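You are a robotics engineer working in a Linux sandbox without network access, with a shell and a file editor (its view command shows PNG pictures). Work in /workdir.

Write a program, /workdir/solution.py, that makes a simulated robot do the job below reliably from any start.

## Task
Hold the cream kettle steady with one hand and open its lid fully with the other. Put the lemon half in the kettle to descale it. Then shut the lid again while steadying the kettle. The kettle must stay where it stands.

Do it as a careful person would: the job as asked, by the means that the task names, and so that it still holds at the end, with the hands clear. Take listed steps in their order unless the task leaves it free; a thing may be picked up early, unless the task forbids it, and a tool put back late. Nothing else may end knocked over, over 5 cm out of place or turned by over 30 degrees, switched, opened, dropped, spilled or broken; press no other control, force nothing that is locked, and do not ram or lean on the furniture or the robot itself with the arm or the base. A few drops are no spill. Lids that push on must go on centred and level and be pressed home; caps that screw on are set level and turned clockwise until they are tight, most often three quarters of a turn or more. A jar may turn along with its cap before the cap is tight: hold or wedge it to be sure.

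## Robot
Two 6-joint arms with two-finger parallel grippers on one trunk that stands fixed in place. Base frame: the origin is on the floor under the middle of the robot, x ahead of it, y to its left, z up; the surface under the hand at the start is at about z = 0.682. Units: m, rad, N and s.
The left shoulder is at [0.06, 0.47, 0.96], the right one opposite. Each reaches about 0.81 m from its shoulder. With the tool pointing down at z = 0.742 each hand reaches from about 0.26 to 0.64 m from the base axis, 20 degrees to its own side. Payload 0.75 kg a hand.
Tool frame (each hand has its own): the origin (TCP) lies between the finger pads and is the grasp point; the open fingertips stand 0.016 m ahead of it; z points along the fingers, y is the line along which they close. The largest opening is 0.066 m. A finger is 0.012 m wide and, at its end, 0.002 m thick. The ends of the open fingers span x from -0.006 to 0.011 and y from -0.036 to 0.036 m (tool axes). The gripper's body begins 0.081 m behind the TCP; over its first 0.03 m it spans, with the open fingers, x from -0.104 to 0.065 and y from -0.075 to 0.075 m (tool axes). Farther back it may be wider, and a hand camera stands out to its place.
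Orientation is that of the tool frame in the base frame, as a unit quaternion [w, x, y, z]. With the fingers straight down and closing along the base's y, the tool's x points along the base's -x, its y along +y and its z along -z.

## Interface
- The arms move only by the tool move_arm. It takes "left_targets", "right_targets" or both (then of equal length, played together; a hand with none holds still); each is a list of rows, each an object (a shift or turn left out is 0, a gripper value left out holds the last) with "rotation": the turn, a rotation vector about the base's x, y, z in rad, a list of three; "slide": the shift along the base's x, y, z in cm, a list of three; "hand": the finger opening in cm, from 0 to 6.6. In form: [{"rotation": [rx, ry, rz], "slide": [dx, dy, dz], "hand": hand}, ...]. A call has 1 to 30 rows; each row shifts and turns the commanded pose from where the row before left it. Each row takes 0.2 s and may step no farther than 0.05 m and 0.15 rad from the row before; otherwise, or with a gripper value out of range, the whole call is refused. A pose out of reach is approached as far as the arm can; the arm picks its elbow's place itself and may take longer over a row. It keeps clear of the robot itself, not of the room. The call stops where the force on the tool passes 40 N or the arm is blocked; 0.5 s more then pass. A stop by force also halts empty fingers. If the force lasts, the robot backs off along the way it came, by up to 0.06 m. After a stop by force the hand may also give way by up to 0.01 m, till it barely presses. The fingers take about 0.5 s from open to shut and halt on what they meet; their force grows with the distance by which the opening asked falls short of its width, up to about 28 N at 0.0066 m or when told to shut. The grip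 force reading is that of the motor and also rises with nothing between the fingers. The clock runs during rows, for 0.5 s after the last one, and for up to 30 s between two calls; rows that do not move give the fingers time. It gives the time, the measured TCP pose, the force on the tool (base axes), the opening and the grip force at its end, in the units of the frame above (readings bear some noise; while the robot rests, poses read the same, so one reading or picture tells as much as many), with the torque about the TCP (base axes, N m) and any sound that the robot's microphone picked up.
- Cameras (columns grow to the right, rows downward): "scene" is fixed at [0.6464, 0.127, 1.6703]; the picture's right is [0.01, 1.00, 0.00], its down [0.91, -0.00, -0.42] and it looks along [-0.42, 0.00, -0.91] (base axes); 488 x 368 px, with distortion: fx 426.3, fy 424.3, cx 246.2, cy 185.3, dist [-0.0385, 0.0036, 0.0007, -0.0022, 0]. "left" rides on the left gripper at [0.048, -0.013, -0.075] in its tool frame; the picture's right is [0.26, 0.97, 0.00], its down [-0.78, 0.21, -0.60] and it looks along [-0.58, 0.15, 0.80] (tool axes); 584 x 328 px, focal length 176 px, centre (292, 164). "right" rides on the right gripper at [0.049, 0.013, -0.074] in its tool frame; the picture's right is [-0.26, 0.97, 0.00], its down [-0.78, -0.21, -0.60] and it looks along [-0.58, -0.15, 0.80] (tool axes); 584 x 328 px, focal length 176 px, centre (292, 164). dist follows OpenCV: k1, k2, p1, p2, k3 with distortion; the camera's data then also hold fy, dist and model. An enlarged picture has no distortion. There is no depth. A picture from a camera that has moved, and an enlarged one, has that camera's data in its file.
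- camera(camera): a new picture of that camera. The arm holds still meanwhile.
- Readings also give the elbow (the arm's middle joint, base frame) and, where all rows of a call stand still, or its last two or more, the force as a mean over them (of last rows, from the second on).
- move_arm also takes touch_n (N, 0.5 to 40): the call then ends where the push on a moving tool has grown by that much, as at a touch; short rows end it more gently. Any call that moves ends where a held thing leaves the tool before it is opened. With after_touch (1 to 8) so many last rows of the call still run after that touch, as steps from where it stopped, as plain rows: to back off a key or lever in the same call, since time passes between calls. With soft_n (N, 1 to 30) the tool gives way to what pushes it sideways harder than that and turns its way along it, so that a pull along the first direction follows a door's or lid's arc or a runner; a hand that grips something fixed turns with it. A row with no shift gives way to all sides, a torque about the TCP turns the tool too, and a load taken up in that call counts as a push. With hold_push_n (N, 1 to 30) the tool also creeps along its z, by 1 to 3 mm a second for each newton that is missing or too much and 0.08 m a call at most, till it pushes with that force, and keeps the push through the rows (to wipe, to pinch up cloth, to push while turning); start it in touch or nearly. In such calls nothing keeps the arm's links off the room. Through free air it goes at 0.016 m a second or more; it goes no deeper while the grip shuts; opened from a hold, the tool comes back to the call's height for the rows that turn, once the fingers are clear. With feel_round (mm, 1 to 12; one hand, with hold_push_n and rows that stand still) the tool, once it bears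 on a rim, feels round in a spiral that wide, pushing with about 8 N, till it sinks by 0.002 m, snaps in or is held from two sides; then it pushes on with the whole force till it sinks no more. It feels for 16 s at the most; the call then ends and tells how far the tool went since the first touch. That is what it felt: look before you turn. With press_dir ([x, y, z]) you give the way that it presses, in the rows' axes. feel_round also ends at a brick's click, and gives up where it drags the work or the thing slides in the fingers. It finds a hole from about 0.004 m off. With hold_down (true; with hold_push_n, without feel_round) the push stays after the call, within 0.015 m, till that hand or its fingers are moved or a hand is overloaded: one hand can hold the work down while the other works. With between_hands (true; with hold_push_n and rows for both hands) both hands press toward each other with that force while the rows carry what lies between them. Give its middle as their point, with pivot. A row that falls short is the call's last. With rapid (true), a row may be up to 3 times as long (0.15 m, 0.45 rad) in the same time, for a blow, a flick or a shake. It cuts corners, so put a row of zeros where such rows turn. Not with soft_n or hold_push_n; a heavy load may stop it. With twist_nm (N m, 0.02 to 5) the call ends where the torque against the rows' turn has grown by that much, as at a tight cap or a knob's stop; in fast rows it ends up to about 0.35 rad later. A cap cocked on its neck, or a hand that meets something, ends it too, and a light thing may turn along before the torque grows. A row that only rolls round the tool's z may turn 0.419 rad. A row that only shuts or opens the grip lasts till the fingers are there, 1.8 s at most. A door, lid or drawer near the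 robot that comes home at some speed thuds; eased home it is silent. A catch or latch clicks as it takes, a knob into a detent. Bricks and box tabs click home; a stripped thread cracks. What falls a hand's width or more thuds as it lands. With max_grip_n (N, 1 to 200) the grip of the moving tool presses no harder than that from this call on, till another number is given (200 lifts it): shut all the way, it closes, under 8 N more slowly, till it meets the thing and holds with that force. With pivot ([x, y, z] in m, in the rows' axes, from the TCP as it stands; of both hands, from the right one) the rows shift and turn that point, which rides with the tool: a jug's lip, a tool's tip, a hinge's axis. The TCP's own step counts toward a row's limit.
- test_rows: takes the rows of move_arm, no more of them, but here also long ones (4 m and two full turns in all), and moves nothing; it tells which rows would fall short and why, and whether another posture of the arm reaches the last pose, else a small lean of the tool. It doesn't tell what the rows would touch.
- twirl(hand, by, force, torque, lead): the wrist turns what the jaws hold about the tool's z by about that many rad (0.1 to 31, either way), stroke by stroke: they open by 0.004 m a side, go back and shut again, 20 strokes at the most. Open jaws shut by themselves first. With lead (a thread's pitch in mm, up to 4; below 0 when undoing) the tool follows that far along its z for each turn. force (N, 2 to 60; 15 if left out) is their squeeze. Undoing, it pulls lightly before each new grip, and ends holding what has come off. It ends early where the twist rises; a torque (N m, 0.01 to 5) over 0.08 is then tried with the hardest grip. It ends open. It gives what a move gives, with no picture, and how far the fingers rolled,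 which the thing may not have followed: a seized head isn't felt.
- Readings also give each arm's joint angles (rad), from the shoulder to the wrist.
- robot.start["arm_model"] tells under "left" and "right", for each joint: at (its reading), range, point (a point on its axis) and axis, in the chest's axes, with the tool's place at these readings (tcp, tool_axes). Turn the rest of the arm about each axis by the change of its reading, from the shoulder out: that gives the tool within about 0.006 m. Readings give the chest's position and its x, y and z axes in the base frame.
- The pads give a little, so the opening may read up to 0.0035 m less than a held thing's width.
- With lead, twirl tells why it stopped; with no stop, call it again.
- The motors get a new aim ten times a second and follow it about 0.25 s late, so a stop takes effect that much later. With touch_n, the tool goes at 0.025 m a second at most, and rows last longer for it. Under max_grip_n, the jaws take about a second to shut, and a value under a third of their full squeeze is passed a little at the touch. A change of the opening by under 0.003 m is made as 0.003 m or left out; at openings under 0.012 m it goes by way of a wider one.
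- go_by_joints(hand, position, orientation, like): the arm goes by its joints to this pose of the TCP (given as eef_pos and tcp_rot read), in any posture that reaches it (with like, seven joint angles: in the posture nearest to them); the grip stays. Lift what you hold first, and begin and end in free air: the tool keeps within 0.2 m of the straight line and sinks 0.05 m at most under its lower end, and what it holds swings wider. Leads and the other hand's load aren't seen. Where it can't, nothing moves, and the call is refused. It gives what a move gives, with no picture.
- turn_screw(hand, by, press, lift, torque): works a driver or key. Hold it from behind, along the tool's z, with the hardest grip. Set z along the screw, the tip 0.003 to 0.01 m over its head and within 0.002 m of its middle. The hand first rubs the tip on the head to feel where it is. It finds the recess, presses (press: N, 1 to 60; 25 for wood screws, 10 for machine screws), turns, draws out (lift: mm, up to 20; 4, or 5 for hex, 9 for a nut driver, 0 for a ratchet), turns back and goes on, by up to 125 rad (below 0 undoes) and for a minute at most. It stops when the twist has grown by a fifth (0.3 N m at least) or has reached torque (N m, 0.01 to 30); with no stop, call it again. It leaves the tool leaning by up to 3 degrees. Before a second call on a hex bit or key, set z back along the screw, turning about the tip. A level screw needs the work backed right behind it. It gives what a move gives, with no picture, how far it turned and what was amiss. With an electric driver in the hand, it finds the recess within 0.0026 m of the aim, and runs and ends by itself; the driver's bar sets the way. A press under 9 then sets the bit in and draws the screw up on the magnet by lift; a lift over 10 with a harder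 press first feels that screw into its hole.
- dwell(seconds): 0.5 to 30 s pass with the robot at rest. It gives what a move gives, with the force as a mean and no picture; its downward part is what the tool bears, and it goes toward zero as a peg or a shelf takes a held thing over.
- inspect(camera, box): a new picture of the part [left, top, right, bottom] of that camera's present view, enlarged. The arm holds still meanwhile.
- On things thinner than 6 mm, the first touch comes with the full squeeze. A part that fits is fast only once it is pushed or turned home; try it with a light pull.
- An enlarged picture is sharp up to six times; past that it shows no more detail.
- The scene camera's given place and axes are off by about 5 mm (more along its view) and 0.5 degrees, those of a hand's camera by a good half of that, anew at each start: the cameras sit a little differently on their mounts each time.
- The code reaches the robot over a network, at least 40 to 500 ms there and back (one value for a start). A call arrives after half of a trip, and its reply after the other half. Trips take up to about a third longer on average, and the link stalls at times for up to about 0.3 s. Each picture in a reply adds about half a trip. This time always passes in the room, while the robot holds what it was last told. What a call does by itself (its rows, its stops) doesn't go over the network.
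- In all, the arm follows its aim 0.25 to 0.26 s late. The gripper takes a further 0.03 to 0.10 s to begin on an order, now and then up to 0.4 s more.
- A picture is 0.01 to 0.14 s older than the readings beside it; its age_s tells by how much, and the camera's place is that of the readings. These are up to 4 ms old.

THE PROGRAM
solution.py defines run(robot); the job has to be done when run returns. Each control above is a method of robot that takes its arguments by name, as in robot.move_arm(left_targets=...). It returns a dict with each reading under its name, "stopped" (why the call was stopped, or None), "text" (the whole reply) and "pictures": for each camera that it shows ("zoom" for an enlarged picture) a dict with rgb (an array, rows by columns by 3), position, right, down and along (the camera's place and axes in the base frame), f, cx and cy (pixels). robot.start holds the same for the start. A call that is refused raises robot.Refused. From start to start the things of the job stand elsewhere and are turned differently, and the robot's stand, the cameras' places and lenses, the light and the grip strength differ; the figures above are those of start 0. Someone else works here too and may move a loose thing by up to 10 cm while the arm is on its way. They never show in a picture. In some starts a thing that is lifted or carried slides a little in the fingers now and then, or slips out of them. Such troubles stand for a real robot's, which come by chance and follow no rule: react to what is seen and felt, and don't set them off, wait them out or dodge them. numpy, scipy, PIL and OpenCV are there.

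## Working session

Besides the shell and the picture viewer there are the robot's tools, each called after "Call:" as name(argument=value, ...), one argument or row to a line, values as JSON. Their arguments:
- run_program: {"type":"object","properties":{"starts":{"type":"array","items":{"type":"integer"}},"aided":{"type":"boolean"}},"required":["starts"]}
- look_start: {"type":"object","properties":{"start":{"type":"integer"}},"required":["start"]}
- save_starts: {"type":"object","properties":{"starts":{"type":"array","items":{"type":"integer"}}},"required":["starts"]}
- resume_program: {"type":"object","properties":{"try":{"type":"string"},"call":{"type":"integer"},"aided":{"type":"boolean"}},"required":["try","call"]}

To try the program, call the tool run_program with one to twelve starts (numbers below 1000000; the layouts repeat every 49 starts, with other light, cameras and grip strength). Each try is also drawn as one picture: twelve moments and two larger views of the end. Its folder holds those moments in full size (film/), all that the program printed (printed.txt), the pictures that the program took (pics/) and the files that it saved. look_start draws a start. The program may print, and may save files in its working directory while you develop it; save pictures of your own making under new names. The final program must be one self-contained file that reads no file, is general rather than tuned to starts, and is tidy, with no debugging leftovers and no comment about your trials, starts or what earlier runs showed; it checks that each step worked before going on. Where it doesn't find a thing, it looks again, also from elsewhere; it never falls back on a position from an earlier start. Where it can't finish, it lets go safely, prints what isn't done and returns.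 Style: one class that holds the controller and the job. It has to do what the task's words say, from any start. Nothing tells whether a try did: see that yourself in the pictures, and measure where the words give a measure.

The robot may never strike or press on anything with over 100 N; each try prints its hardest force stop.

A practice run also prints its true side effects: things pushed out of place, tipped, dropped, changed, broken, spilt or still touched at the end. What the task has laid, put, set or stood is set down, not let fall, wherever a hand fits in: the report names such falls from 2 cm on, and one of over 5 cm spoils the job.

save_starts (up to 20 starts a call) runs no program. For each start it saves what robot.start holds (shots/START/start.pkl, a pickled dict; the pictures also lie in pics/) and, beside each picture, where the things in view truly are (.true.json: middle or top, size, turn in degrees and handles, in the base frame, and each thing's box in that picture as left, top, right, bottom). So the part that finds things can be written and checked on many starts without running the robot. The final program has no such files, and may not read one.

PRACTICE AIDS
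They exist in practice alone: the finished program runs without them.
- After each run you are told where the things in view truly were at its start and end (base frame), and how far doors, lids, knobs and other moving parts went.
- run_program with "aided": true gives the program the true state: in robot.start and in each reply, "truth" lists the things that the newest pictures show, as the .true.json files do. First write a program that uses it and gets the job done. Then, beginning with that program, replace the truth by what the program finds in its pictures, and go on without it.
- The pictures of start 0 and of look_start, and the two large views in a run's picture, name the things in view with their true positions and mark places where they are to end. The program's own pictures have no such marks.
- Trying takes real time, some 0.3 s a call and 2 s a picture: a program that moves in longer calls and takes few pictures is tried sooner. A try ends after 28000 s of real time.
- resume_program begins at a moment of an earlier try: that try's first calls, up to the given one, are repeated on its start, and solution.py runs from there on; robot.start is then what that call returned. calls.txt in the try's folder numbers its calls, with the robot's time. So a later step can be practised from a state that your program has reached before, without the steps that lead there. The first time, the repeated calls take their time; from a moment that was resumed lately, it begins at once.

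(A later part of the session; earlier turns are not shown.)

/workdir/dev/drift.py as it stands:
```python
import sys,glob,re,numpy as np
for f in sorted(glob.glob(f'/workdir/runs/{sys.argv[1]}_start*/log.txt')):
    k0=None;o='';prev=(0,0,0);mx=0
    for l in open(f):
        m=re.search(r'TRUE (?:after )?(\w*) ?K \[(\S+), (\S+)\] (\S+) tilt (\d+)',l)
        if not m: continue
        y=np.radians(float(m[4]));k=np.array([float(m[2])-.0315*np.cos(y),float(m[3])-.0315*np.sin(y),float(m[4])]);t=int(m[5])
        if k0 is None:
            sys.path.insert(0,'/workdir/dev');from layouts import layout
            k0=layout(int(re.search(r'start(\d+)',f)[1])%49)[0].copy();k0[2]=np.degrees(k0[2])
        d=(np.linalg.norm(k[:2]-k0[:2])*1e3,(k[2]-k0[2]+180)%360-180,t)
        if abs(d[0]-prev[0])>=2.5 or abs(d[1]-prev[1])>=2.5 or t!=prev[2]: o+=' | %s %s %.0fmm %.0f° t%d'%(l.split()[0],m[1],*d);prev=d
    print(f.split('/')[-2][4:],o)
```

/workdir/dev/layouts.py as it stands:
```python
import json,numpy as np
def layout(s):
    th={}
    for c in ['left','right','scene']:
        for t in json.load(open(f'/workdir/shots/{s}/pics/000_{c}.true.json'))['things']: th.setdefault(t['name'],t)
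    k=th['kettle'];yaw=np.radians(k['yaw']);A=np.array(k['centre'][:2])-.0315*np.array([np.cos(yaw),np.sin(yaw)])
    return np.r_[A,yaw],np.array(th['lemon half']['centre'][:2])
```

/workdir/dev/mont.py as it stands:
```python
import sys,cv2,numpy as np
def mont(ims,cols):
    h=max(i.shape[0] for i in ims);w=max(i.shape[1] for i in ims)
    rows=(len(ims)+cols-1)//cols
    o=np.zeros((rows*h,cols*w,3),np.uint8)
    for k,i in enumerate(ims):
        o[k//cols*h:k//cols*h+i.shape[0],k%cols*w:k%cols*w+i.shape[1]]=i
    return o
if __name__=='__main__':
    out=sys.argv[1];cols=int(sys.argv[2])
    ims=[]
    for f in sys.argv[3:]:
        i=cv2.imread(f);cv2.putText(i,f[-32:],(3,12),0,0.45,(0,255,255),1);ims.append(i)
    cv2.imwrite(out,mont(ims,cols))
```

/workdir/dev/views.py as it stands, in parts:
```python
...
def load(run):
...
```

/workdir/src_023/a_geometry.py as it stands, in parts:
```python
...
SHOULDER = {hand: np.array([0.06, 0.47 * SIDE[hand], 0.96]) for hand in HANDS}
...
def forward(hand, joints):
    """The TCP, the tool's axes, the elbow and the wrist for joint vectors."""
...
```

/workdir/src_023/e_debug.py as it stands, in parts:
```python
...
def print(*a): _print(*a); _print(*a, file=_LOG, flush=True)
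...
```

Call:
run_program(
  starts=[3,4,16,20,25,27,32,35,38,43,11,46],
  aided=true,
)

```text
start 3: the program ran to its end; ended at 258 s after 192 calls; force stops 0; side effects: none; picture: runs/024_start3/film.png
truly, at the start (base frame, m): kettle middle [0.537, 0.105, 0.78], turned 16.0 degrees; kettle lid middle [0.51, 0.097, 0.881], turned to -0.0 degrees (shut 0.0, open 82.0); lemon half middle [0.299, -0.18, 0.695], turned 54.0 degrees; lid middle [0.52, 0.315, 0.777], turned -81.0 degrees; apricot jam jar middle [0.52, 0.315, 0.731], turned -81.0 degrees
truly, at the end (base frame, m): kettle middle [0.537, 0.105, 0.78], turned 15.0 degrees; kettle lid middle [0.51, 0.098, 0.881], turned to -0.0 degrees (shut 0.0, open 82.0); lid middle [0.52, 0.315, 0.777], turned -81.0 degrees; slice of bread middle [0.449, 0.51, 0.694]; toaster browning dial middle [0.573, 0.54, 0.751], turned to 90.0 degrees (shut 0.0, open 180.0); bread tray middle [0.45, 0.58, 0.704], turned -90.0 degrees
truly, parts that move: kettle lid turns from 0 (shut) to 82 (open) degrees: -0 at the start, -0 to 82 on the way, -0 at the end; toaster browning dial turns from 0 (shut) to 180 (open) degrees: 90 at the start, 90 to 90 on the way, 90 at the end; toaster lever slides from 0 (shut) to 60 (open) mm: -0 at the start, -0 to -0 on the way, -0 at the end; kettle switch turns from 0 (shut) to 14 (open) degrees: -0 at the start, -0 to -0 on the way, 0 at the end; left ring knob turns from 0 (shut) to 160 (open) degrees: 0 at the start, 0 to 0 on the way, 0 at the end; match box lid turns from 0 (shut) to 88 (open) degrees: -0 at the start, -0 to -0 on the way, -0 at the end
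Done.
real 1070 s, robot 258 s

start 4: the program ran to its end; ended at 227 s after 149 calls; force stops 0; side effects: none; picture: runs/024_start4/film.png
truly, at the start (base frame, m): kettle middle [0.434, 0.16, 0.78], turned -53.0 degrees; kettle lid middle [0.418, 0.182, 0.881], turned to -0.0 degrees (shut 0.0, open 82.0); lemon half middle [0.419, -0.055, 0.695], turned 27.0 degrees; lid middle [0.52, 0.365, 0.777], turned -81.0 degrees; kettle switch middle [0.371, 0.083, 0.704], turned to -0.0 degrees (shut 0.0, open 14.0); apricot jam jar middle [0.52, 0.365, 0.731], turned -81.0 degrees; lid middle [0.63, 0.41, 0.777], turned -76.0 degrees
truly, at the end (base frame, m): kettle middle [0.434, 0.159, 0.78], turned -54.0 degrees; kettle lid middle [0.448, 0.142, 0.938], turned to 81.8 degrees (shut 0.0, open 82.0); lemon half middle [0.358, 0.0, 0.697], turned -60.0 degrees; lid middle [0.52, 0.365, 0.777], turned -81.0 degrees
truly, parts that move: kettle lid turns from 0 (shut) to 82 (open) degrees: -0 at the start, -0 to 82 on the way, 81.8 at the end; kettle switch turns from 0 (shut) to 14 (open) degrees: -0 at the start, -0 to -0 on the way, 0 at the end; igniter button slides from 0 (shut) to 4 (open) mm: -0 at the start, -0 to -0 on the way, -0 at the end; toaster browning dial turns from 0 (shut) to 180 (open) degrees: 90 at the start, 90 to 90 on the way, 90 at the end; match box lid turns from 0 (shut) to 88 (open) degrees: -0 at the start, -0 to -0 on the way, -0 at the end
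Setback while trying to put the lemon half in the kettle: no free way for the left arm
Setback while trying to put the lemon half in the kettle: no free way for the left arm
Setback while trying to put the lemon half in the kettle: no free way for the left arm
Setback while trying to put the lemon half in the kettle: no free way for the left arm
Setback while trying to put the lemon half in the kettle: no free way for the left arm
Setback while trying to put the lemon half in the kettle: no free way for the left arm
Not done: put the lemon half in the kettle, shut the lid, move the hands clear
real 759 s, robot 164 s

start 16: the program ran to its end; ended at 273 s after 180 calls; force stops 0; side effects: none; picture: runs/024_start16/film.png
truly, at the start (base frame, m): kettle middle [0.529, 0.102, 0.78], turned 80.0 degrees; kettle lid middle [0.524, 0.074, 0.881], turned to -0.0 degrees (shut 0.0, open 82.0); lemon half middle [0.326, -0.051, 0.695], turned 68.0 degrees; lid middle [0.52, 0.365, 0.777], turned -81.0 degrees
truly, at the end (base frame, m): kettle middle [0.528, 0.102, 0.78], turned 82.0 degrees; kettle lid middle [0.524, 0.074, 0.881], turned to -0.0 degrees (shut 0.0, open 82.0); lemon half middle [0.535, 0.079, 0.709], turned 152.0 degrees; lid middle [0.52, 0.365, 0.777], turned -81.0 degrees; apricot jam jar middle [0.52, 0.365, 0.731], turned -81.0 degrees
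truly, parts that move: kettle lid turns from 0 (shut) to 82 (open) degrees: -0 at the start, -0 to 82 on the way, -0 at the end; toaster browning dial turns from 0 (shut) to 180 (open) degrees: 90 at the start, 90 to 90 on the way, 90 at the end; toaster lever slides from 0 (shut) to 60 (open) mm: -0 at the start, -0 to -0 on the way, -0 at the end; kettle switch turns from 0 (shut) to 14 (open) degrees: -0 at the start, -0 to -0 on the way, 0 at the end; igniter button slides from 0 (shut) to 4 (open) mm: -0 at the start, -0 to -0 on the way, -0 at the end; match box lid turns from 0 (shut) to 88 (open) degrees: -0 at the start, -0 to -0 on the way, -0 at the end
Done.
real 1132 s, robot 273 s

start 20: the program ran to its end; ended at 282 s after 205 calls; force stops 0; side effects: none; picture: runs/024_start20/film.png
truly, at the start (base frame, m): kettle middle [0.473, 0.142, 0.78], turned -5.0 degrees; kettle lid middle [0.445, 0.145, 0.881], turned to -0.0 degrees (shut 0.0, open 82.0); lemon half middle [0.502, -0.17, 0.695], turned 122.0 degrees
truly, at the end (base frame, m): kettle middle [0.472, 0.144, 0.78], turned -8.0 degrees; kettle lid middle [0.445, 0.148, 0.881], turned to -0.0 degrees (shut 0.0, open 82.0); lemon half middle [0.468, 0.171, 0.709], turned -109.0 degrees; lid middle [0.57, 0.315, 0.777], turned -81.0 degrees
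truly, parts that move: kettle lid turns from 0 (shut) to 82 (open) degrees: -0 at the start, -0 to 82 on the way, -0 at the end; toaster lever slides from 0 (shut) to 60 (open) mm: -0 at the start, -0 to -0 on the way, -0 at the end; toaster browning dial turns from 0 (shut) to 180 (open) degrees: 90 at the start, 90 to 90 on the way, 90 at the end; kettle switch turns from 0 (shut) to 14 (open) degrees: -0 at the start, -0 to -0 on the way, 0 at the end
Done.
real 1134 s, robot 282 s

start 25: the program ran to its end; ended at 465 s after 345 calls; force stops 3, the hardest at 40 N; side effects: none; picture: runs/024_start25/film.png
truly, at the start (base frame, m): kettle middle [0.511, 0.131, 0.78], turned -13.0 degrees; kettle lid middle [0.483, 0.138, 0.881], turned to -0.0 degrees (shut 0.0, open 82.0); lemon half middle [0.308, -0.088, 0.695], turned -140.0 degrees; lid middle [0.52, 0.315, 0.777], turned -81.0 degrees; apricot jam jar middle [0.52, 0.315, 0.731], turned -81.0 degrees; lid middle [0.63, 0.36, 0.777], turned -75.0 degrees; strawberry jam jar middle [0.63, 0.36, 0.731], turned -75.0 degrees; kettle switch middle [0.513, 0.032, 0.704], turned to -0.0 degrees (shut 0.0, open 14.0); slice of bread middle [0.449, 0.51, 0.694]; toaster browning dial middle [0.573, 0.54, 0.751], turned to 90.0 degrees (shut 0.0, open 180.0)
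truly, at the end (base frame, m): kettle middle [0.524, 0.128, 0.78], turned -15.0 degrees; kettle lid middle [0.497, 0.136, 0.881], turned to -0.0 degrees (shut 0.0, open 82.0); lid middle [0.52, 0.315, 0.777], turned -81.0 degrees; slice of bread middle [0.449, 0.51, 0.694]; bread tray middle [0.45, 0.58, 0.704], turned -90.0 degrees; toaster browning dial middle [0.573, 0.54, 0.751], turned to 90.0 degrees (shut 0.0, open 180.0)
truly, parts that move: kettle lid turns from 0 (shut) to 82 (open) degrees: -0 at the start, -0 to 81.9 on the way, -0 at the end; kettle switch turns from 0 (shut) to 14 (open) degrees: -0 at the start, -0 to -0 on the way, 0 at the end; toaster browning dial turns from 0 (shut) to 180 (open) degrees: 90 at the start, 90 to 90 on the way, 90 at the end; toaster lever slides from 0 (shut) to 60 (open) mm: -0 at the start, -0 to -0 on the way, -0 at the end; match box lid turns from 0 (shut) to 88 (open) degrees: -0 at the start, -0 to -0 on the way, -0 at the end; left ring knob turns from 0 (shut) to 160 (open) degrees: 0 at the start, 0 to 0 on the way, 0 at the end
Setback while trying to open the lid: the lid did not stay open
Setback while trying to shut the lid: the right hand missed the knob
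Done.
real 1762 s, robot 465 s

start 27: the program ran to its end; ended at 343 s after 200 calls; force stops 0; side effects: none; picture: runs/024_start27/film.png
truly, at the start (base frame, m): kettle middle [0.485, 0.163, 0.78], turned -48.0 degrees; kettle lid middle [0.467, 0.184, 0.881], turned to -0.0 degrees (shut 0.0, open 82.0); lemon half middle [0.438, -0.142, 0.695], turned -100.0 degrees; kettle switch middle [0.429, 0.08, 0.704], turned to -0.0 degrees (shut 0.0, open 14.0); lid middle [0.52, 0.365, 0.777], turned -81.0 degrees
truly, at the end (base frame, m): kettle middle [0.485, 0.163, 0.78], turned -50.0 degrees; kettle lid middle [0.467, 0.185, 0.881], turned to -0.0 degrees (shut 0.0, open 82.0); lid middle [0.52, 0.365, 0.777], turned -81.0 degrees; apricot jam jar middle [0.52, 0.365, 0.731], turned -81.0 degrees; slice of bread middle [0.449, 0.56, 0.694]
truly, parts that move: kettle lid turns from 0 (shut) to 82 (open) degrees: -0 at the start, -0 to 82 on the way, -0 at the end; kettle switch turns from 0 (shut) to 14 (open) degrees: -0 at the start, -0 to -0 on the way, 0 at the end; igniter button slides from 0 (shut) to 4 (open) mm: -0 at the start, -0 to -0 on the way, -0 at the end; match box lid turns from 0 (shut) to 88 (open) degrees: -0 at the start, -0 to -0 on the way, -0 at the end; toaster browning dial turns from 0 (shut) to 180 (open) degrees: 90 at the start, 90 to 90 on the way, 90 at the end; toaster lever slides from 0 (shut) to 60 (open) mm: -0 at the start, -0 to -0 on the way, -0 at the end
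Done.
real 1190 s, robot 342 s

start 32: the program ran to its end; ended at 259 s after 184 calls; force stops 0; side effects: none; picture: runs/024_start32/film.png
truly, at the start (base frame, m): kettle middle [0.47, 0.117, 0.78], turned 15.0 degrees; kettle lid middle [0.443, 0.11, 0.881], turned to -0.0 degrees (shut 0.0, open 82.0); lemon half middle [0.29, -0.032, 0.695], turned -178.0 degrees; lid middle [0.52, 0.365, 0.777], turned -81.0 degrees; apricot jam jar middle [0.52, 0.365, 0.731], turned -81.0 degrees; kettle switch middle [0.518, 0.03, 0.704], turned to -0.0 degrees (shut 0.0, open 14.0); lid middle [0.63, 0.41, 0.777], turned -76.0 degrees
truly, at the end (base frame, m): kettle middle [0.47, 0.117, 0.78], turned 15.0 degrees; kettle lid middle [0.443, 0.11, 0.881], turned to -0.0 degrees (shut 0.0, open 82.0); lid middle [0.52, 0.365, 0.777], turned -81.0 degrees; apricot jam jar middle [0.52, 0.365, 0.731], turned -81.0 degrees; slice of bread middle [0.449, 0.56, 0.694]
truly, parts that move: kettle lid turns from 0 (shut) to 82 (open) degrees: -0 at the start, -0 to 82 on the way, -0 at the end; kettle switch turns from 0 (shut) to 14 (open) degrees: -0 at the start, -0 to -0 on the way, 0 at the end; toaster browning dial turns from 0 (shut) to 180 (open) degrees: 90 at the start, 90 to 90 on the way, 90 at the end; toaster lever slides from 0 (shut) to 60 (open) mm: -0 at the start, -0 to -0 on the way, -0 at the end
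Done.
real 1084 s, robot 259 s

start 35: the program ran to its end; ended at 97 s after 61 calls; force stops 1, the hardest at 40 N; side effects: none; picture: runs/024_start35/film.png
truly, at the start (base frame, m): kettle middle [0.576, 0.109, 0.78], turned -4.0 degrees; kettle lid middle [0.548, 0.111, 0.881], turned to -0.0 degrees (shut 0.0, open 82.0); lemon half middle [0.401, -0.022, 0.695], turned -48.0 degrees; lid middle [0.52, 0.315, 0.777], turned -81.0 degrees; apricot jam jar middle [0.52, 0.315, 0.731], turned -81.0 degrees; lid middle [0.63, 0.36, 0.777], turned -76.0 degrees
truly, at the end (base frame, m): kettle middle [0.594, 0.114, 0.78], turned -4.0 degrees; kettle lid middle [0.566, 0.117, 0.881], turned to -0.0 degrees (shut 0.0, open 82.0); lemon half middle [0.401, -0.022, 0.695], turned -48.0 degrees; igniter button middle [0.622, -0.551, 0.72], slid to -0.0 (shut 0.0, open 0.004); lid middle [0.52, 0.315, 0.777], turned -81.0 degrees; mixing bowl middle [0.72, -0.11, 0.728], turned -90.0 degrees; kettle switch middle [0.611, 0.016, 0.704], turned to 0.0 degrees (shut 0.0, open 14.0); bread tray middle [0.45, 0.58, 0.704], turned -90.0 degrees
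truly, parts that move: kettle lid turns from 0 (shut) to 82 (open) degrees: -0 at the start, -0 to 16.7 on the way, -0 at the end; toaster browning dial turns from 0 (shut) to 180 (open) degrees: 90 at the start, 90 to 90 on the way, 90 at the end; toaster lever slides from 0 (shut) to 60 (open) mm: -0 at the start, -0 to -0 on the way, -0 at the end; kettle switch turns from 0 (shut) to 14 (open) degrees: -0 at the start, -0 to -0 on the way, 0 at the end; match box lid turns from 0 (shut) to 88 (open) degrees: -0 at the start, -0 to -0 on the way, -0 at the end; igniter button slides from 0 (shut) to 4 (open) mm: -0 at the start, -0 to -0 on the way, -0 at the end
Setback while trying to open the lid: the lid does not follow its knob
Setback while trying to open the lid: the right hand did not get to its place
Setback while trying to open the lid: the right hand did not get to its place
Setback while trying to open the lid: the right hand did not get to its place
Setback while trying to open the lid: the right hand did not get to its place
Setback while trying to open the lid: the right hand did not get to its place
The right hand is not clear: the right hand did not get to its place
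Not done: open the lid, put the lemon half in the kettle, shut the lid, move the hands clear
real 348 s, robot 97 s

start 38: the program ran to its end; ended at 270 s after 183 calls; force stops 0; side effects: none; picture: runs/024_start38/film.png
truly, at the start (base frame, m): kettle middle [0.472, 0.138, 0.78], turned 101.0 degrees; kettle lid middle [0.477, 0.11, 0.881], turned to -0.0 degrees (shut 0.0, open 82.0); lemon half middle [0.56, -0.095, 0.695], turned -147.0 degrees; lid middle [0.57, 0.315, 0.777], turned -81.0 degrees; apricot jam jar middle [0.57, 0.315, 0.731], turned -81.0 degrees; kettle switch middle [0.563, 0.179, 0.704], turned to -0.0 degrees (shut 0.0, open 14.0)
truly, at the end (base frame, m): kettle middle [0.473, 0.138, 0.78], turned 100.0 degrees; kettle lid middle [0.478, 0.11, 0.881], turned to -0.0 degrees (shut 0.0, open 82.0); lid middle [0.57, 0.315, 0.777], turned -81.0 degrees
truly, parts that move: kettle lid turns from 0 (shut) to 82 (open) degrees: -0 at the start, -0 to 82 on the way, -0 at the end; kettle switch turns from 0 (shut) to 14 (open) degrees: -0 at the start, -0 to -0 on the way, 0 at the end; toaster browning dial turns from 0 (shut) to 180 (open) degrees: 90 at the start, 90 to 90 on the way, 90 at the end; toaster lever slides from 0 (shut) to 60 (open) mm: -0 at the start, -0 to -0 on the way, -0 at the end
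Done.
real 1091 s, robot 270 s

start 43: the program ran to its end; ended at 312 s after 180 calls; force stops 0; side effects: none; picture: runs/024_start43/film.png
truly, at the start (base frame, m): kettle middle [0.492, 0.109, 0.78], turned 98.0 degrees; kettle lid middle [0.495, 0.081, 0.881], turned to -0.0 degrees (shut 0.0, open 82.0); lemon half middle [0.436, -0.136, 0.695], turned -108.0 degrees; lid middle [0.52, 0.315, 0.777], turned -81.0 degrees; apricot jam jar middle [0.52, 0.315, 0.731], turned -81.0 degrees; kettle switch middle [0.584, 0.146, 0.704], turned to -0.0 degrees (shut 0.0, open 14.0)
truly, at the end (base frame, m): kettle middle [0.491, 0.108, 0.78], turned 99.0 degrees; kettle lid middle [0.495, 0.081, 0.881], turned to -0.0 degrees (shut 0.0, open 82.0); lid middle [0.52, 0.315, 0.777], turned -81.0 degrees; slice of bread middle [0.449, 0.51, 0.694]
truly, parts that move: kettle lid turns from 0 (shut) to 82 (open) degrees: -0 at the start, -0 to 82 on the way, -0 at the end; kettle switch turns from 0 (shut) to 14 (open) degrees: -0 at the start, -0 to -0 on the way, 0 at the end; toaster browning dial turns from 0 (shut) to 180 (open) degrees: 90 at the start, 90 to 90 on the way, 90 at the end; toaster lever slides from 0 (shut) to 60 (open) mm: -0 at the start, -0 to -0 on the way, -0 at the end; igniter button slides from 0 (shut) to 4 (open) mm: -0 at the start, -0 to -0 on the way, -0 at the end; match box lid turns from 0 (shut) to 88 (open) degrees: -0 at the start, -0 to -0 on the way, -0 at the end
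Done.
real 1223 s, robot 312 s

start 11: the program ran to its end; ended at 268 s after 178 calls; force stops 0; side effects: none; picture: runs/024_start11/film.png
truly, at the start (base frame, m): kettle middle [0.448, 0.099, 0.78], turned 1.0 degrees; kettle lid middle [0.42, 0.099, 0.881], turned to -0.0 degrees (shut 0.0, open 82.0); lemon half middle [0.485, -0.162, 0.695], turned -66.0 degrees; lid middle [0.52, 0.315, 0.777], turned -81.0 degrees; kettle switch middle [0.475, 0.003, 0.704], turned to -0.0 degrees (shut 0.0, open 14.0); apricot jam jar middle [0.52, 0.315, 0.731], turned -81.0 degrees
truly, at the end (base frame, m): kettle middle [0.45, 0.1, 0.78], turned 3.0 degrees; kettle lid middle [0.422, 0.099, 0.881], turned to -0.0 degrees (shut 0.0, open 82.0); lid middle [0.52, 0.315, 0.777], turned -81.0 degrees; slice of bread middle [0.449, 0.51, 0.694]
truly, parts that move: kettle lid turns from 0 (shut) to 82 (open) degrees: -0 at the start, -0 to 82 on the way, -0 at the end; kettle switch turns from 0 (shut) to 14 (open) degrees: -0 at the start, -0 to -0 on the way, 0 at the end; igniter button slides from 0 (shut) to 4 (open) mm: -0 at the start, -0 to -0 on the way, -0 at the end; match box lid turns from 0 (shut) to 88 (open) degrees: -0 at the start, -0 to -0 on the way, -0 at the end; toaster browning dial turns from 0 (shut) to 180 (open) degrees: 90 at the start, 90 to 90 on the way, 90 at the end; toaster lever slides from 0 (shut) to 60 (open) mm: -0 at the start, -0 to -0 on the way, -0 at the end
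Done.
real 983 s, robot 268 s

start 46: the program ran to its end; ended at 269 s after 183 calls; force stops 0; side effects: none; picture: runs/024_start46/film.png
truly, at the start (base frame, m): kettle middle [0.38, 0.042, 0.78], turned 25.0 degrees; kettle lid middle [0.355, 0.031, 0.881], turned to -0.0 degrees (shut 0.0, open 82.0); lemon half middle [0.531, -0.148, 0.695], turned 46.0 degrees; lid middle [0.52, 0.265, 0.777], turned -81.0 degrees; kettle switch middle [0.444, -0.034, 0.704], turned to -0.0 degrees (shut 0.0, open 14.0); apricot jam jar middle [0.52, 0.265, 0.731], turned -81.0 degrees
truly, at the end (base frame, m): kettle middle [0.38, 0.042, 0.78], turned 25.0 degrees; kettle lid middle [0.355, 0.031, 0.881], turned to -0.0 degrees (shut 0.0, open 82.0); lemon half middle [0.343, 0.013, 0.709], turned -102.0 degrees; lid middle [0.52, 0.265, 0.777], turned -81.0 degrees; slice of bread middle [0.449, 0.46, 0.694]; bread tray middle [0.45, 0.53, 0.704], turned -90.0 degrees; toaster browning dial middle [0.573, 0.49, 0.751], turned to 90.0 degrees (shut 0.0, open 180.0)
truly, parts that move: kettle lid turns from 0 (shut) to 82 (open) degrees: -0 at the start, -0 to 82 on the way, -0 at the end; kettle switch turns from 0 (shut) to 14 (open) degrees: -0 at the start, -0 to -0 on the way, 0 at the end; toaster browning dial turns from 0 (shut) to 180 (open) degrees: 90 at the start, 90 to 90 on the way, 90 at the end; toaster lever slides from 0 (shut) to 60 (open) mm: -0 at the start, -0 to -0 on the way, -0 at the end; igniter button slides from 0 (shut) to 4 (open) mm: -0 at the start, -0 to -0 on the way, -0 at the end; match box lid turns from 0 (shut) to 88 (open) degrees: -0 at the start, -0 to -0 on the way, -0 at the end
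Done.
real 1108 s, robot 269 s
```

```bash
cd /workdir && python dev/drift.py 024; echo; awk '/after open_lid/{f=1} f' runs/024_start4/log.txt | cut -c1-210 | head -50
```

```text
start11 
start16 
start20  | 53 free_catch 3mm -3° t0
start25  | 87  3mm 2° t0 | 129 hold_kettle 7mm 0° t0 | 185  8mm 3° t0 | 339 hold_kettle 11mm 0° t0
start27 
start3 
start32 
start35  | 31 hold_kettle 3mm -2° t0 | 57  8mm -3° t0
start38 
start4 
start43 
start46 

   95  TRUE after open_lid K [0.435, 0.159] -54.0 tilt 0 lid 81.9 L [0.419, -0.055, 0.695] tilt 0
   95  see 17 scene nothing
   98  gap l 0.066 -> 0.0659 0.1
  100  gap r 0.044 -> 0.044 0.0
  104  move r err [-0.8  1.7 -0.6] calls 1 F21 strain 1.0
  111  gap r 0.066 -> 0.0659 0.0
  111  see 18 scene 0.66 n59 s0 ok K [0.415 0.184 5.331] lid 82.0 L [ 0.416 -0.054  0.    -0.     0.   ] 
  111  see 19 scene 0.62 n59 s1 ok K [0.415 0.184 5.331] lid 82.0 L [ 0.416 -0.055  0.    -0.     0.   ] 
  111  see 20 scene 0.45 n301 s1 ok lw0.34 K [0.415 0.184 5.329] lid 81.8 L [ 0.416 -0.055  0.    -0.     0.   ] 
  111  > pick_lemon
  111   plan right 9.4 {'place': 16.0, 'azimuth': 195.0, 'flip': -1.0, 'elevation': 48.0, 'dip': 8.0, 'roll': 180.0, 'x': 0.413, 'y': -0.03}
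  122   see 21 right 0.75 n61 s11 ok K [0.415 0.184 5.333] lid 82.0 L [ 0.422 -0.054  0.     0.     0.   ] [ 25.   1. -12. -33.   1.  -1.]
  125   move r err [0.4 0.7 0. ] calls 1 F15 strain 0.1
  125   see 22 right 0.75 n61 s0 ok K [0.415 0.184 5.333] lid 82.0 L [ 0.422 -0.054  0.     0.     0.   ] [ 25.   1. -11. -33.   1.  -1.]
  127   move r err [-0.5 -0.1  0.1] calls 1 F16 strain 0.9
  127   see 23 right 0.69 n61 s0 ok K [0.415 0.184 5.333] lid 82.0 L [ 0.422 -0.054  0.     0.     0.   ] [ 25.   2. -11. -33.   0.  -0.]
  128   move r err [-0.2 -0.5  0.3] calls 1 F16 strain 0.6
  129   follow r err [1.  0.7 1.1] F20 strain [-0.1  0.4 -0.5]
  129   TRUE  K [0.434, 0.159] -54.0 tilt 0 lid 81.8 L [0.419, -0.055, 0.695] tilt 0
  133   gap r 0.0 -> 0.0481 9.0
  133  TRUE after pick_lemon K [0.434, 0.159] -54.0 tilt 0 lid 81.8 L [0.419, -0.054, 0.695] tilt 0
  133  > shift_lemon
  152   follow r err [-0.7  2.2  2.7] F11 strain [ 0.3 -1.7 -2.3]
  152   TRUE  K [0.434, 0.159] -54.0 tilt 0 lid 81.8 L [0.4, -0.032, 0.711] tilt 80
  153   gap r 0.066 -> 0.0643 0.0
  153  TRUE after shift_lemon K [0.434, 0.159] -54.0 tilt 0 lid 81.8 L [0.362, -0.029, 0.696] tilt 163
  158  move r err [1.2 0.8 1.5] calls 1 F19 strain 1.2
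  164  see 24 scene 0.61 n55 s2 ok K [0.415 0.184 5.333] lid 82.0 L [ 0.358  0.006 -0.296 -0.134  1.   ] 
  164  see 25 scene 0.60 n107 s1 ok K [0.415 0.184 5.333] lid 82.0 L [ 0.357  0.006 -0.549  0.025  1.   ] 
  164  see 26 scene 0.46 n301 s0 ok lw0.34 K [0.415 0.184 5.333] lid 81.7 L [ 0.357  0.007 -0.55   0.024  1.   ] 
  164  > pick_lemon
  164   plan left 0.8 {'azimuth': 90.0, 'elevation': 75.0, 'flip': 1.0}
  164  TRUE after pick_lemon K [0.434, 0.159] -54.0 tilt 0 lid 81.8 L [0.358, 0.0, 0.697] tilt 147
Setback while trying to put the lemon half in the kettle: no free way for the left arm
  164  > recover
  164   see 27 scene 0.45 n301 s0 ok lw0.31 K [0.415 0.185 5.327] lid 81.9 L [ 0.357  0.006 -0.55   0.024  1.   ] 
  164   see 28 scene 0.46 n301 s1 ok lw0.34 K [0.415 0.184 5.332] lid 81.8 L [ 0.357  0.007 -0.551  0.024  1.   ] 
  164  TRUE after recover K [0.434, 0.159] -54.0 tilt 0 lid 81.8 L [0.358, 0.0, 0.697] tilt 147
  164  see 29 scene 0.61 n55 s2 ok K [0.415 0.184 5.332] lid 82.0 L [ 0.358  0.006 -0.319 -0.152  1.   ] 
  164  see 30 scene 0.60 n107 s1 ok K [0.415 0.184 5.333] lid 82.0 L [ 0.357  0.006 -0.551  0.024  1.   ] 
  164  see 31 scene 0.46 n301 s0 ok lw0.34 K [0.415 0.184 5.333] lid 81.8 L [ 0.357  0.007 -0.552  0.024  1.   ] 
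  164  > pick_lemon
  164   plan left 0.8 {'azimuth': 90.0, 'elevation': 75.0, 'flip': 1.0}
  164  TRUE after pick_lemon K [0.434, 0.159] -54.0 tilt 0 lid 81.8 L [0.358, 0.0, 0.697] tilt 147
Setback while trying to put the lemon half in the kettle: no free way for the left arm
  164  > recover
  164   see 32 scene 0.45 n301 s0 ok lw0.30 K [0.416 0.184 5.325] lid 81.9 L [ 0.357  0.007 -0.552  0.024  1.   ] 
  164   see 33 scene 0.46 n301 s1 ok lw0.34 K [0.415 0.184 5.332] lid 81.8 L [ 0.357  0.007 -0.553  0.023  1.   ] 
  164  TRUE after recover K [0.434, 0.159] -54.0 tilt 0 lid 81.8 L [0.358, 0.0, 0.697] tilt 147
  164  see 34 scene 0.62 n55 s2 ok K [0.415 0.183 5.332] lid 82.0 L [ 0.358  0.006 -0.271 -0.103  1.   ] 
```

```bash
cd /workdir && cut -c1-190 runs/024_start35/log.txt | head -70
```

```text
    0  see 1 left 0.63 n56 s1 ok K [0. 0. 0.] lid 0.0 L [0. 0. 0. 0. 0.] [ 0.  0. -0.  0.  0.  0.]
    0  see 2 right 0.67 n56 s5 ok K [0. 0. 0.] lid 0.0 L [0. 0. 0. 0. 0.] [ 0. -0.  0.  0.  0. -0.]
    0  see 3 scene 0.58 n319 s2 ok lw0.58 K [0.534 0.118 6.203] lid 0.0 L [0. 0. 0. 0. 0.] 
    6  see 4 left 0.20 n56 s4 BAD K [0.534 0.118 6.203] lid 0.0 L [0. 0. 0. 0. 0.] [ 0.  0.  0. -0.  0. -0.]
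   10  see 5 right 0.57 n56 s8 ok K [0.534 0.118 6.203] lid 0.0 L [0. 0. 0. 0. 0.] [ 0.  0.  0. -0.  0.  0.]
   10  see 7 scene 0.58 n319 s1 ok lw0.59 K [0.534 0.117 6.203] lid 0.0 L [0. 0. 0. 0. 0.] 
   10  see 8 scene 0.50 n321 s2 ok lw0.62 K [0.535 0.117 6.202] lid 0.6 L [0. 0. 0. 0. 0.] 
   10  > open_lid
   10   > hold_kettle
   10    plan left 10.2 {'at': 10.0, 'azimuth': 105.0, 'elevation': 24.0, 'flip': -1.0, 'roll': 0.0, 'shy': 0.006}
   16    gap l 0.044 -> 0.0439 0.0
   23    see 9 left 0.42 n211 s2 ok lw0.32 K [0.536 0.116 6.2  ] lid -0.4 L [0. 0. 0. 0. 0.] [ 12.   2.   3. -12.  11.  27.]
   26    move l err [ 0.2 -0.1  0.4] calls 1 F25 strain 1.0
   26    see 10 left 0.45 n170 s2 ok lw0.43 K [0.537 0.116 6.201] lid -0.8 L [0. 0. 0. 0. 0.] [ 6. -1.  1. -3. 18. 16.]
   28    move l err [-0.4 -0.8 -0.1] calls 1 F30 strain 1.8
   29    gap l 0.0 -> 0.0276 29.0
   31    lean l [-1.5  0.  -5. ] moved [0.9 0.7 0.6] F27 gap 0.0273
   31   TRUE after hold_kettle K [0.579, 0.108] -6.0 tilt 0 lid -0.0 L [0.401, -0.022, 0.695] tilt 0
   31   > grip_knob
   31    knob {'azimuth': 4.4, 'elevation': 0.38, 'follow': 0.0, 'flip': 1.0, 'sweep': 0.2}
   33    gap r 0.048 -> 0.0481 0.2
   39    see 11 right 0.42 n142 s2 ok lw0.37 K [0.539 0.117 6.205] lid -1.3 L [0. 0. 0. 0. 0.] [  3.  -8.   5. -24.  -5.  -9.]
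   43    move r err [ 0.1 -0.1 -0.1] calls 1 F18 strain 0.2
   43    see 12 right 0.39 n121 s3 ok lw0.30 K [0.538 0.116 6.201] lid -1.3 L [0. 0. 0. 0. 0.] [  8. -10.  10. -18.   3. -11.]
   46    move r err [-0.3  1.  -0.1] calls 1 F21 strain 0.2
   47    gap r 0.0 -> 0.0221 29.1
   47   TRUE after grip_knob K [0.578, 0.109] -6.0 tilt 0 lid 0.0 L [0.401, -0.022, 0.695] tilt 0
   47   > free_catch
   49    lean r [0.3 0.  3. ] moved [-0.5  0.3 -0.2] F13 gap 0.0221
   51    lean r [0.6 0.  6. ] moved [1.1 0.9 4.3] F13 gap 0.0224
   52    lean l [-2.4  0.  -7.4] moved [-0.8 -0.3 -0.5] F23 gap 0.0268
   53    lean r [0.9 0.  9. ] moved [ 8.2  1.6 18.5] F39 gap 0.0216
   55    lean l [-1.5  0.  -5. ] moved [-1.2 -0.3  1.5] F9 gap 0.0265
   55   TRUE after free_catch K [0.578, 0.109] -6.0 tilt 0 lid 16.7 L [0.401, -0.022, 0.695] tilt 0
   57   !!  ['heard: click'] {'left': 6, 'right': 18}
   57   follow r err [ 2.6  8.6 -8.6] F18 strain [ -7.7  -7.7 -28.1]
   57   TRUE  K [0.582, 0.112] -7.0 tilt 0 lid -0.0 L [0.401, -0.022, 0.695] tilt 0
   57  TRUE after open_lid K [0.582, 0.112] -7.0 tilt 0 lid -0.0 L [0.401, -0.022, 0.695] tilt 0
Setback while trying to open the lid: the lid does not follow its knob
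   57  > recover
   60   gap r 0.044 -> 0.0437 0.0
   66  TRUE after recover K [0.583, 0.113] -6.0 tilt 0 lid -0.0 L [0.401, -0.022, 0.695] tilt 0
Setback while trying to open the lid: the right hand did not get to its place
   66  > recover
   70  TRUE after recover K [0.583, 0.113] -6.0 tilt 0 lid -0.0 L [0.401, -0.022, 0.695] tilt 0
Setback while trying to open the lid: the right hand did not get to its place
   70  > recover
   73  TRUE after recover K [0.583, 0.113] -6.0 tilt 0 lid -0.0 L [0.401, -0.022, 0.695] tilt 0
Setback while trying to open the lid: the right hand did not get to its place
   73  > recover
   77  TRUE after recover K [0.583, 0.113] -6.0 tilt 0 lid -0.0 L [0.401, -0.022, 0.695] tilt 0
Setback while trying to open the lid: the right hand did not get to its place
   77  > recover
   80  TRUE after recover K [0.583, 0.113] -6.0 tilt 0 lid -0.0 L [0.401, -0.022, 0.695] tilt 0
Setback while trying to open the lid: the right hand did not get to its place
The right hand is not clear: the right hand did not get to its place
   85  !! stopped in row 2 (left hand): the force on the tool passed its limit at 40  [] {'left': 11, 'right': 3}
   86  gap l 0.044 -> 0.0445 0.0
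   90  move l err [-8.5 -4.8 -7.3] calls 1 F26 strain 9.1
Not done: open the lid, put the lemon half in the kettle, shut the lid, move the hands clear
real 348 s, robot 97 s
```

```bash
cd /workdir && cat > /tmp/r.py <<'E'
import sys,pickle; sys.path.insert(0,'/workdir/dev')
from off import *
R=pickle.load(open('runs/%s/rec.pkl'%sys.argv[1],'rb')); h=sys.argv[2]
for r in R:
    if float(sys.argv[3])<=r['t']<=float(sys.argv[4]):
        a,q=r['aim'][h],r['q'][h]
        pa,_,_,wa=forward(h,a); pq,_,_,wq=forward(h,q)
        print('%.1f'%r['t'],r['ctx'],'q',q,'lead',np.round((a-q)*1e3),'p',pq,'d',np.round((pa-pq)*1e3),'w %.3f %.3f'%(np.linalg.norm(wq-SHOULDER[h]),np.linalg.norm(wa-SHOULDER[h])),'F%.0f'%r['f'][h],r['st'] and r['st'][:30])
E
cp /tmp/r.py dev/rec.py; python dev/rec.py 024_start35 right 45 82; sed -n 28,45p runs/024_start35/calls.txt | cut -c1-260
```

```text
46.3 ('drive', 'right', 0.015) q [ 0.805  1.     0.885 -1.817 -0.349  1.819] lead [  2. -13. -10.   6.   0.  -4.] p [0.528 0.112 0.905] d [ 1.  2. 15.] w 0.570 0.571 F21 None
47.3  q [ 0.805  1.002  0.881 -1.812 -0.351  1.815] lead [  2. -15.  -6.   1.   2.   0.] p [0.528 0.113 0.906] d [ 1.  2. 14.] w 0.571 0.571 F16 None
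49.2 ('drive', 'right', 0.004) q [ 0.806  1.002  0.88  -1.822 -0.351  1.827] lead [ -6. -75. -20.  18.   7. -12.] p [0.527 0.113 0.905] d [ 8.  0. 67.] w 0.571 0.573 F13 None
50.7 ('drive', 'right', 0.004) q [ 0.806  1.     0.874 -1.82  -0.346  1.834] lead [ -8. -88. -22.  21.   5. -22.] p [0.529 0.114 0.91 ] d [ 8. -1. 78.] w 0.572 0.574 F13 None
52.0 ('drive', 'left', 0.004) q [ 0.805  0.998  0.867 -1.819 -0.344  1.836] lead [ -7. -86. -15.  20.   3. -24.] p [0.531 0.114 0.915] d [ 7. -1. 73.] w 0.572 0.574 F18 None
53.4 ('drive', 'right', 0.004) q [ 0.801  0.997  0.852 -1.796 -0.337  1.82 ] lead [  -5. -101.   -7.    1.   -1.   -8.] p [0.536 0.114 0.924] d [ 3. -2. 79.] w 0.574 0.574 F39 None
54.8 ('drive', 'left', 0.004) q [ 0.799  0.997  0.852 -1.784 -0.335  1.813] lead [  -3. -101.   -7.  -11.   -3.   -1.] p [0.538 0.113 0.925] d [ 1. -1. 78.] w 0.574 0.574 F4 None
57.3 ('drive', 'right', 0.008) q [ 0.808  1.066  0.764 -1.955 -0.365  1.983] lead [ -2. -69.  89.  73.   9. -92.] p [0.534 0.122 0.902] d [-4. -7. 16.] w 0.582 0.574 F18 None
59.2 ('drive', 'right', 0.004) q [ 0.81   1.091  0.712 -2.026 -0.375  2.068] lead [ -4. -85.  55.  74.  14. -88.] p [0.536 0.125 0.902] d [ 1. -4. 44.] w 0.586 0.582 F27 None
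60.3  q [ 0.808  1.096  0.71  -1.99  -0.368  2.021] lead [ -2. -90.  57.  38.   7. -41.] p [0.538 0.125 0.902] d [-1. -4. 45.] w 0.586 0.582 F10 None
66.2 ('drive', 'right', 0.015) q [ 0.756  0.81   1.323 -1.347 -0.394  1.316] lead [  -9. -143.   10.  -16.   -4.   13.] p [0.502 0.049 0.879] d [ 5. -2. 92.] w 0.512 0.511 F22 None
69.8 ('drive', 'right', 0.015) q [ 0.684  0.639  1.689 -1.182 -0.483  1.086] lead [  -8. -154.   18.  -28.   -5.   31.] p [ 0.469 -0.025  0.863] d [ 4. -1. 84.] w 0.445 0.441 F18 None
73.2 ('drive', 'right', 0.015) q [ 0.592  0.508  1.962 -1.189 -0.557  1.011] lead [ -15. -169.   19.  -61.  -11.   70.] p [ 0.438 -0.098  0.85 ] d [ 4. -2. 79.] w 0.385 0.381 F17 None
76.9 ('drive', 'right', 0.015) q [ 0.468  0.393  2.176 -1.292 -0.621  1.004] lead [ -16. -182.   12.  -94.  -16.  116.] p [ 0.409 -0.168  0.843] d [ 4. -1. 73.] w 0.333 0.330 F15 None
80.4 ('drive', 'right', 0.015) q [ 0.312  0.284  2.335 -1.482 -0.675  1.056] lead [ -26. -191.    3. -112.  -44.  146.] p [ 0.382 -0.235  0.841] d [ 4. -1. 68.] w 0.292 0.291 F15 None
28 43.2 s move_arm
29 43.4 s camera
30 46.3 s move_arm
31 47.3 s move_arm
32 47.5 s camera
33 49.2 s move_arm
34 50.7 s move_arm
35 52.0 s move_arm
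36 53.4 s move_arm
37 54.8 s move_arm
38 54.9 s camera
39 57.3 s move_arm
40 57.5 s camera
41 57.7 s camera
42 59.2 s move_arm
43 60.3 s move_arm
44 66.2 s move_arm
45 66.3 s camera
```

```bash
cd /workdir && cp solution.py /tmp/sol_keep.py && cat > solution.py <<'E'
import numpy as np
def run(robot):
    print(robot.start["text"][:1500])
    print('-----')
    r = robot.move_arm(left_targets=[{"slide": [0, 0, 0.1]}])
    print(r["text"][:1500]); print(r["stopped"], [k for k in r])
    print('-----')
    r = robot.move_arm(right_targets=[{"slide": [0, 0, 0.0]}]*3)
    print(r["text"][:1500])
E
```

```text
(no output)
```

Call:
resume_program(
  try="024_start35",
  call=36,
  aided=true,
)

```text
start 35: the program ran to its end; ended at 56 s after 2 calls; force stops 0; side effects: kettle lid is still touched; kettle is still touched; picture: runs/025_start35/film.png
truly, at the start (base frame, m): kettle middle [0.576, 0.109, 0.78], turned -4.0 degrees; kettle lid middle [0.548, 0.111, 0.881], turned to -0.0 degrees (shut 0.0, open 82.0); lemon half middle [0.401, -0.022, 0.695], turned -48.0 degrees; lid middle [0.52, 0.315, 0.777], turned -81.0 degrees; apricot jam jar middle [0.52, 0.315, 0.731], turned -81.0 degrees; lid middle [0.63, 0.36, 0.777], turned -76.0 degrees
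truly, at the end (base frame, m): kettle middle [0.578, 0.109, 0.78], turned -6.0 degrees; kettle lid middle [0.552, 0.112, 0.897], turned to 16.7 degrees (shut 0.0, open 82.0); lemon half middle [0.401, -0.022, 0.695], turned -48.0 degrees; kettle switch middle [0.591, 0.01, 0.704], turned to 0.0 degrees (shut 0.0, open 14.0); lid middle [0.52, 0.315, 0.777], turned -81.0 degrees; mixing bowl middle [0.72, -0.11, 0.728], turned -90.0 degrees; lid middle [0.63, 0.36, 0.777], turned -76.0 degrees; apricot jam jar middle [0.52, 0.315, 0.731], turned -81.0 degrees; wire hen ornament middle [0.775, 0.36, 0.874], turned -90.0 degrees; strawberry jam jar middle [0.63, 0.36, 0.731], turned -76.0 degrees; toaster lever middle [0.67, 0.551, 0.808], slid to -0.0 (shut 0.0, open 0.06)
truly, parts that move: kettle lid turns from 0 (shut) to 82 (open) degrees: -0 at the start, -0 to 16.7 on the way, 16.7 at the end; toaster lever slides from 0 (shut) to 60 (open) mm: -0 at the start, -0 to -0 on the way, -0 at the end; kettle switch turns from 0 (shut) to 14 (open) degrees: -0 at the start, -0 to -0 on the way, 0 at the end; match box lid turns from 0 (shut) to 88 (open) degrees: -0 at the start, -0 to -0 on the way, -0 at the end
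right_wrist_torque: [-0.06, 0.16, 0.33]
right_finger_gap: 0.0216
right_grasp_force: 28.8
right_joint angles: [0.801, 0.997, 0.0, 0.852, -1.796, -0.337, 1.82]
right_elbow: [0.258, -0.2658, 1.0729]
right joints allow a turn about the tool's z of: [1.222, -4.887]
chest position: [-0.0, -0.0001, 0.9599]
chest axes: [[1.0, 0.0, 0.0], [0.0, 1.0, 0.0], [0.0, 0.0, 1.0]]
-----
time: 54.8
left_eef_pos: [0.633, 0.1051, 0.861]
left_tcp_rot: [0.541, 0.814, 0.203, -0.057]
left_ft_force: [9.9, -3.1, -0.3]
left_wrist_torque: [0.25, 0.46, -0.37]
left_finger_gap: 0.0265
left_grasp_force: 29.3
left_joint angles: [0.325, 1.103, 0.0, 0.803, -1.869, -1.021, 0.199]
left_elbow: [0.3391, 0.376, 1.0421]
right_eef_pos: [0.5366, 0.1128, 0.9257]
right_tcp_rot: [0.466, -0.394, 0.712, 0.347]
right_ft_force: [-1.9, -0.9, 1.2]
right_wrist_torque: [-0.08, -0.08, -0.11]
right_finger_gap: 0.0216
right_grasp_force: 29.1
right_joint angles: [0.799, 0.997, 0.0, 0.852, -1.784, -0.335, 1.813]
right_elbow: [0.258, -0.2658, 1.0729]
left joints allow a turn about the tool's z of: [3.142, -2.793]
chest position: [0.0001, -0.0001, 0.9599]
chest axes: [[1.0, 0.0, -0.0001], [0.0, 1.0, 0.0], [0.0001, 0.0, 1.0]]
None ['stopped', 'text', 'time', 'left_eef_pos', 'left_tcp_rot', 'left_ft_force', 'left_wrist_torque', 'left_finger_gap', 'left_grasp_force', 'left_joint angles', 'left_elbow', 'right_eef_pos', 'right_tcp_rot', 'right_ft_force', 'right_wrist_torque', 'right_finger_gap', 'right_grasp_force', 'right_joint angles', 'right_elbow', "left joints allow a turn about the tool's z of", 'chest position', 'chest axes', 'truth', 'pictures']
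-----
time: 56.0
left_eef_pos: [0.633, 0.1051, 0.861]
left_tcp_rot: [0.541, 0.814, 0.204, -0.057]
left_ft_force: [8.8, -2.6, -0.1]
left_mean force: [9.07, -2.35, -0.02]
left_wrist_torque: [0.23, 0.45, -0.33]
left_finger_gap: 0.0265
left_grasp_force: 28.9
left_joint angles: [0.325, 1.103, 0.0, 0.805, -1.869, -1.021, 0.199]
left_elbow: [0.3391, 0.376, 1.0421]
right_eef_pos: [0.5367, 0.1128, 0.9257]
right_tcp_rot: [0.466, -0.395, 0.712, 0.348]
right_ft_force: [-1.5, -1.1, 1.8]
right_mean force: [-1.56, -1.29, 1.29]
right_wrist_torque: [-0.08, -0.08, -0.12]
right_finger_gap: 0.0216
right_grasp_force: 28.9
right_joint angles: [0.799, 0.997, 0.0, 0.852, -1.784, -0.335, 1.812]
right_elbow: [0.258, -0.2658, 1.0729]
right joints allow a turn about the tool's z of: [1.222, -4.887]
chest position: [-0.0, -0.0001, 0.9599]
chest axes: [[1.0, 0.0, 0.0], [0.0, 1.0, 0.0], [0.0, 0.0, 1.0]]
```

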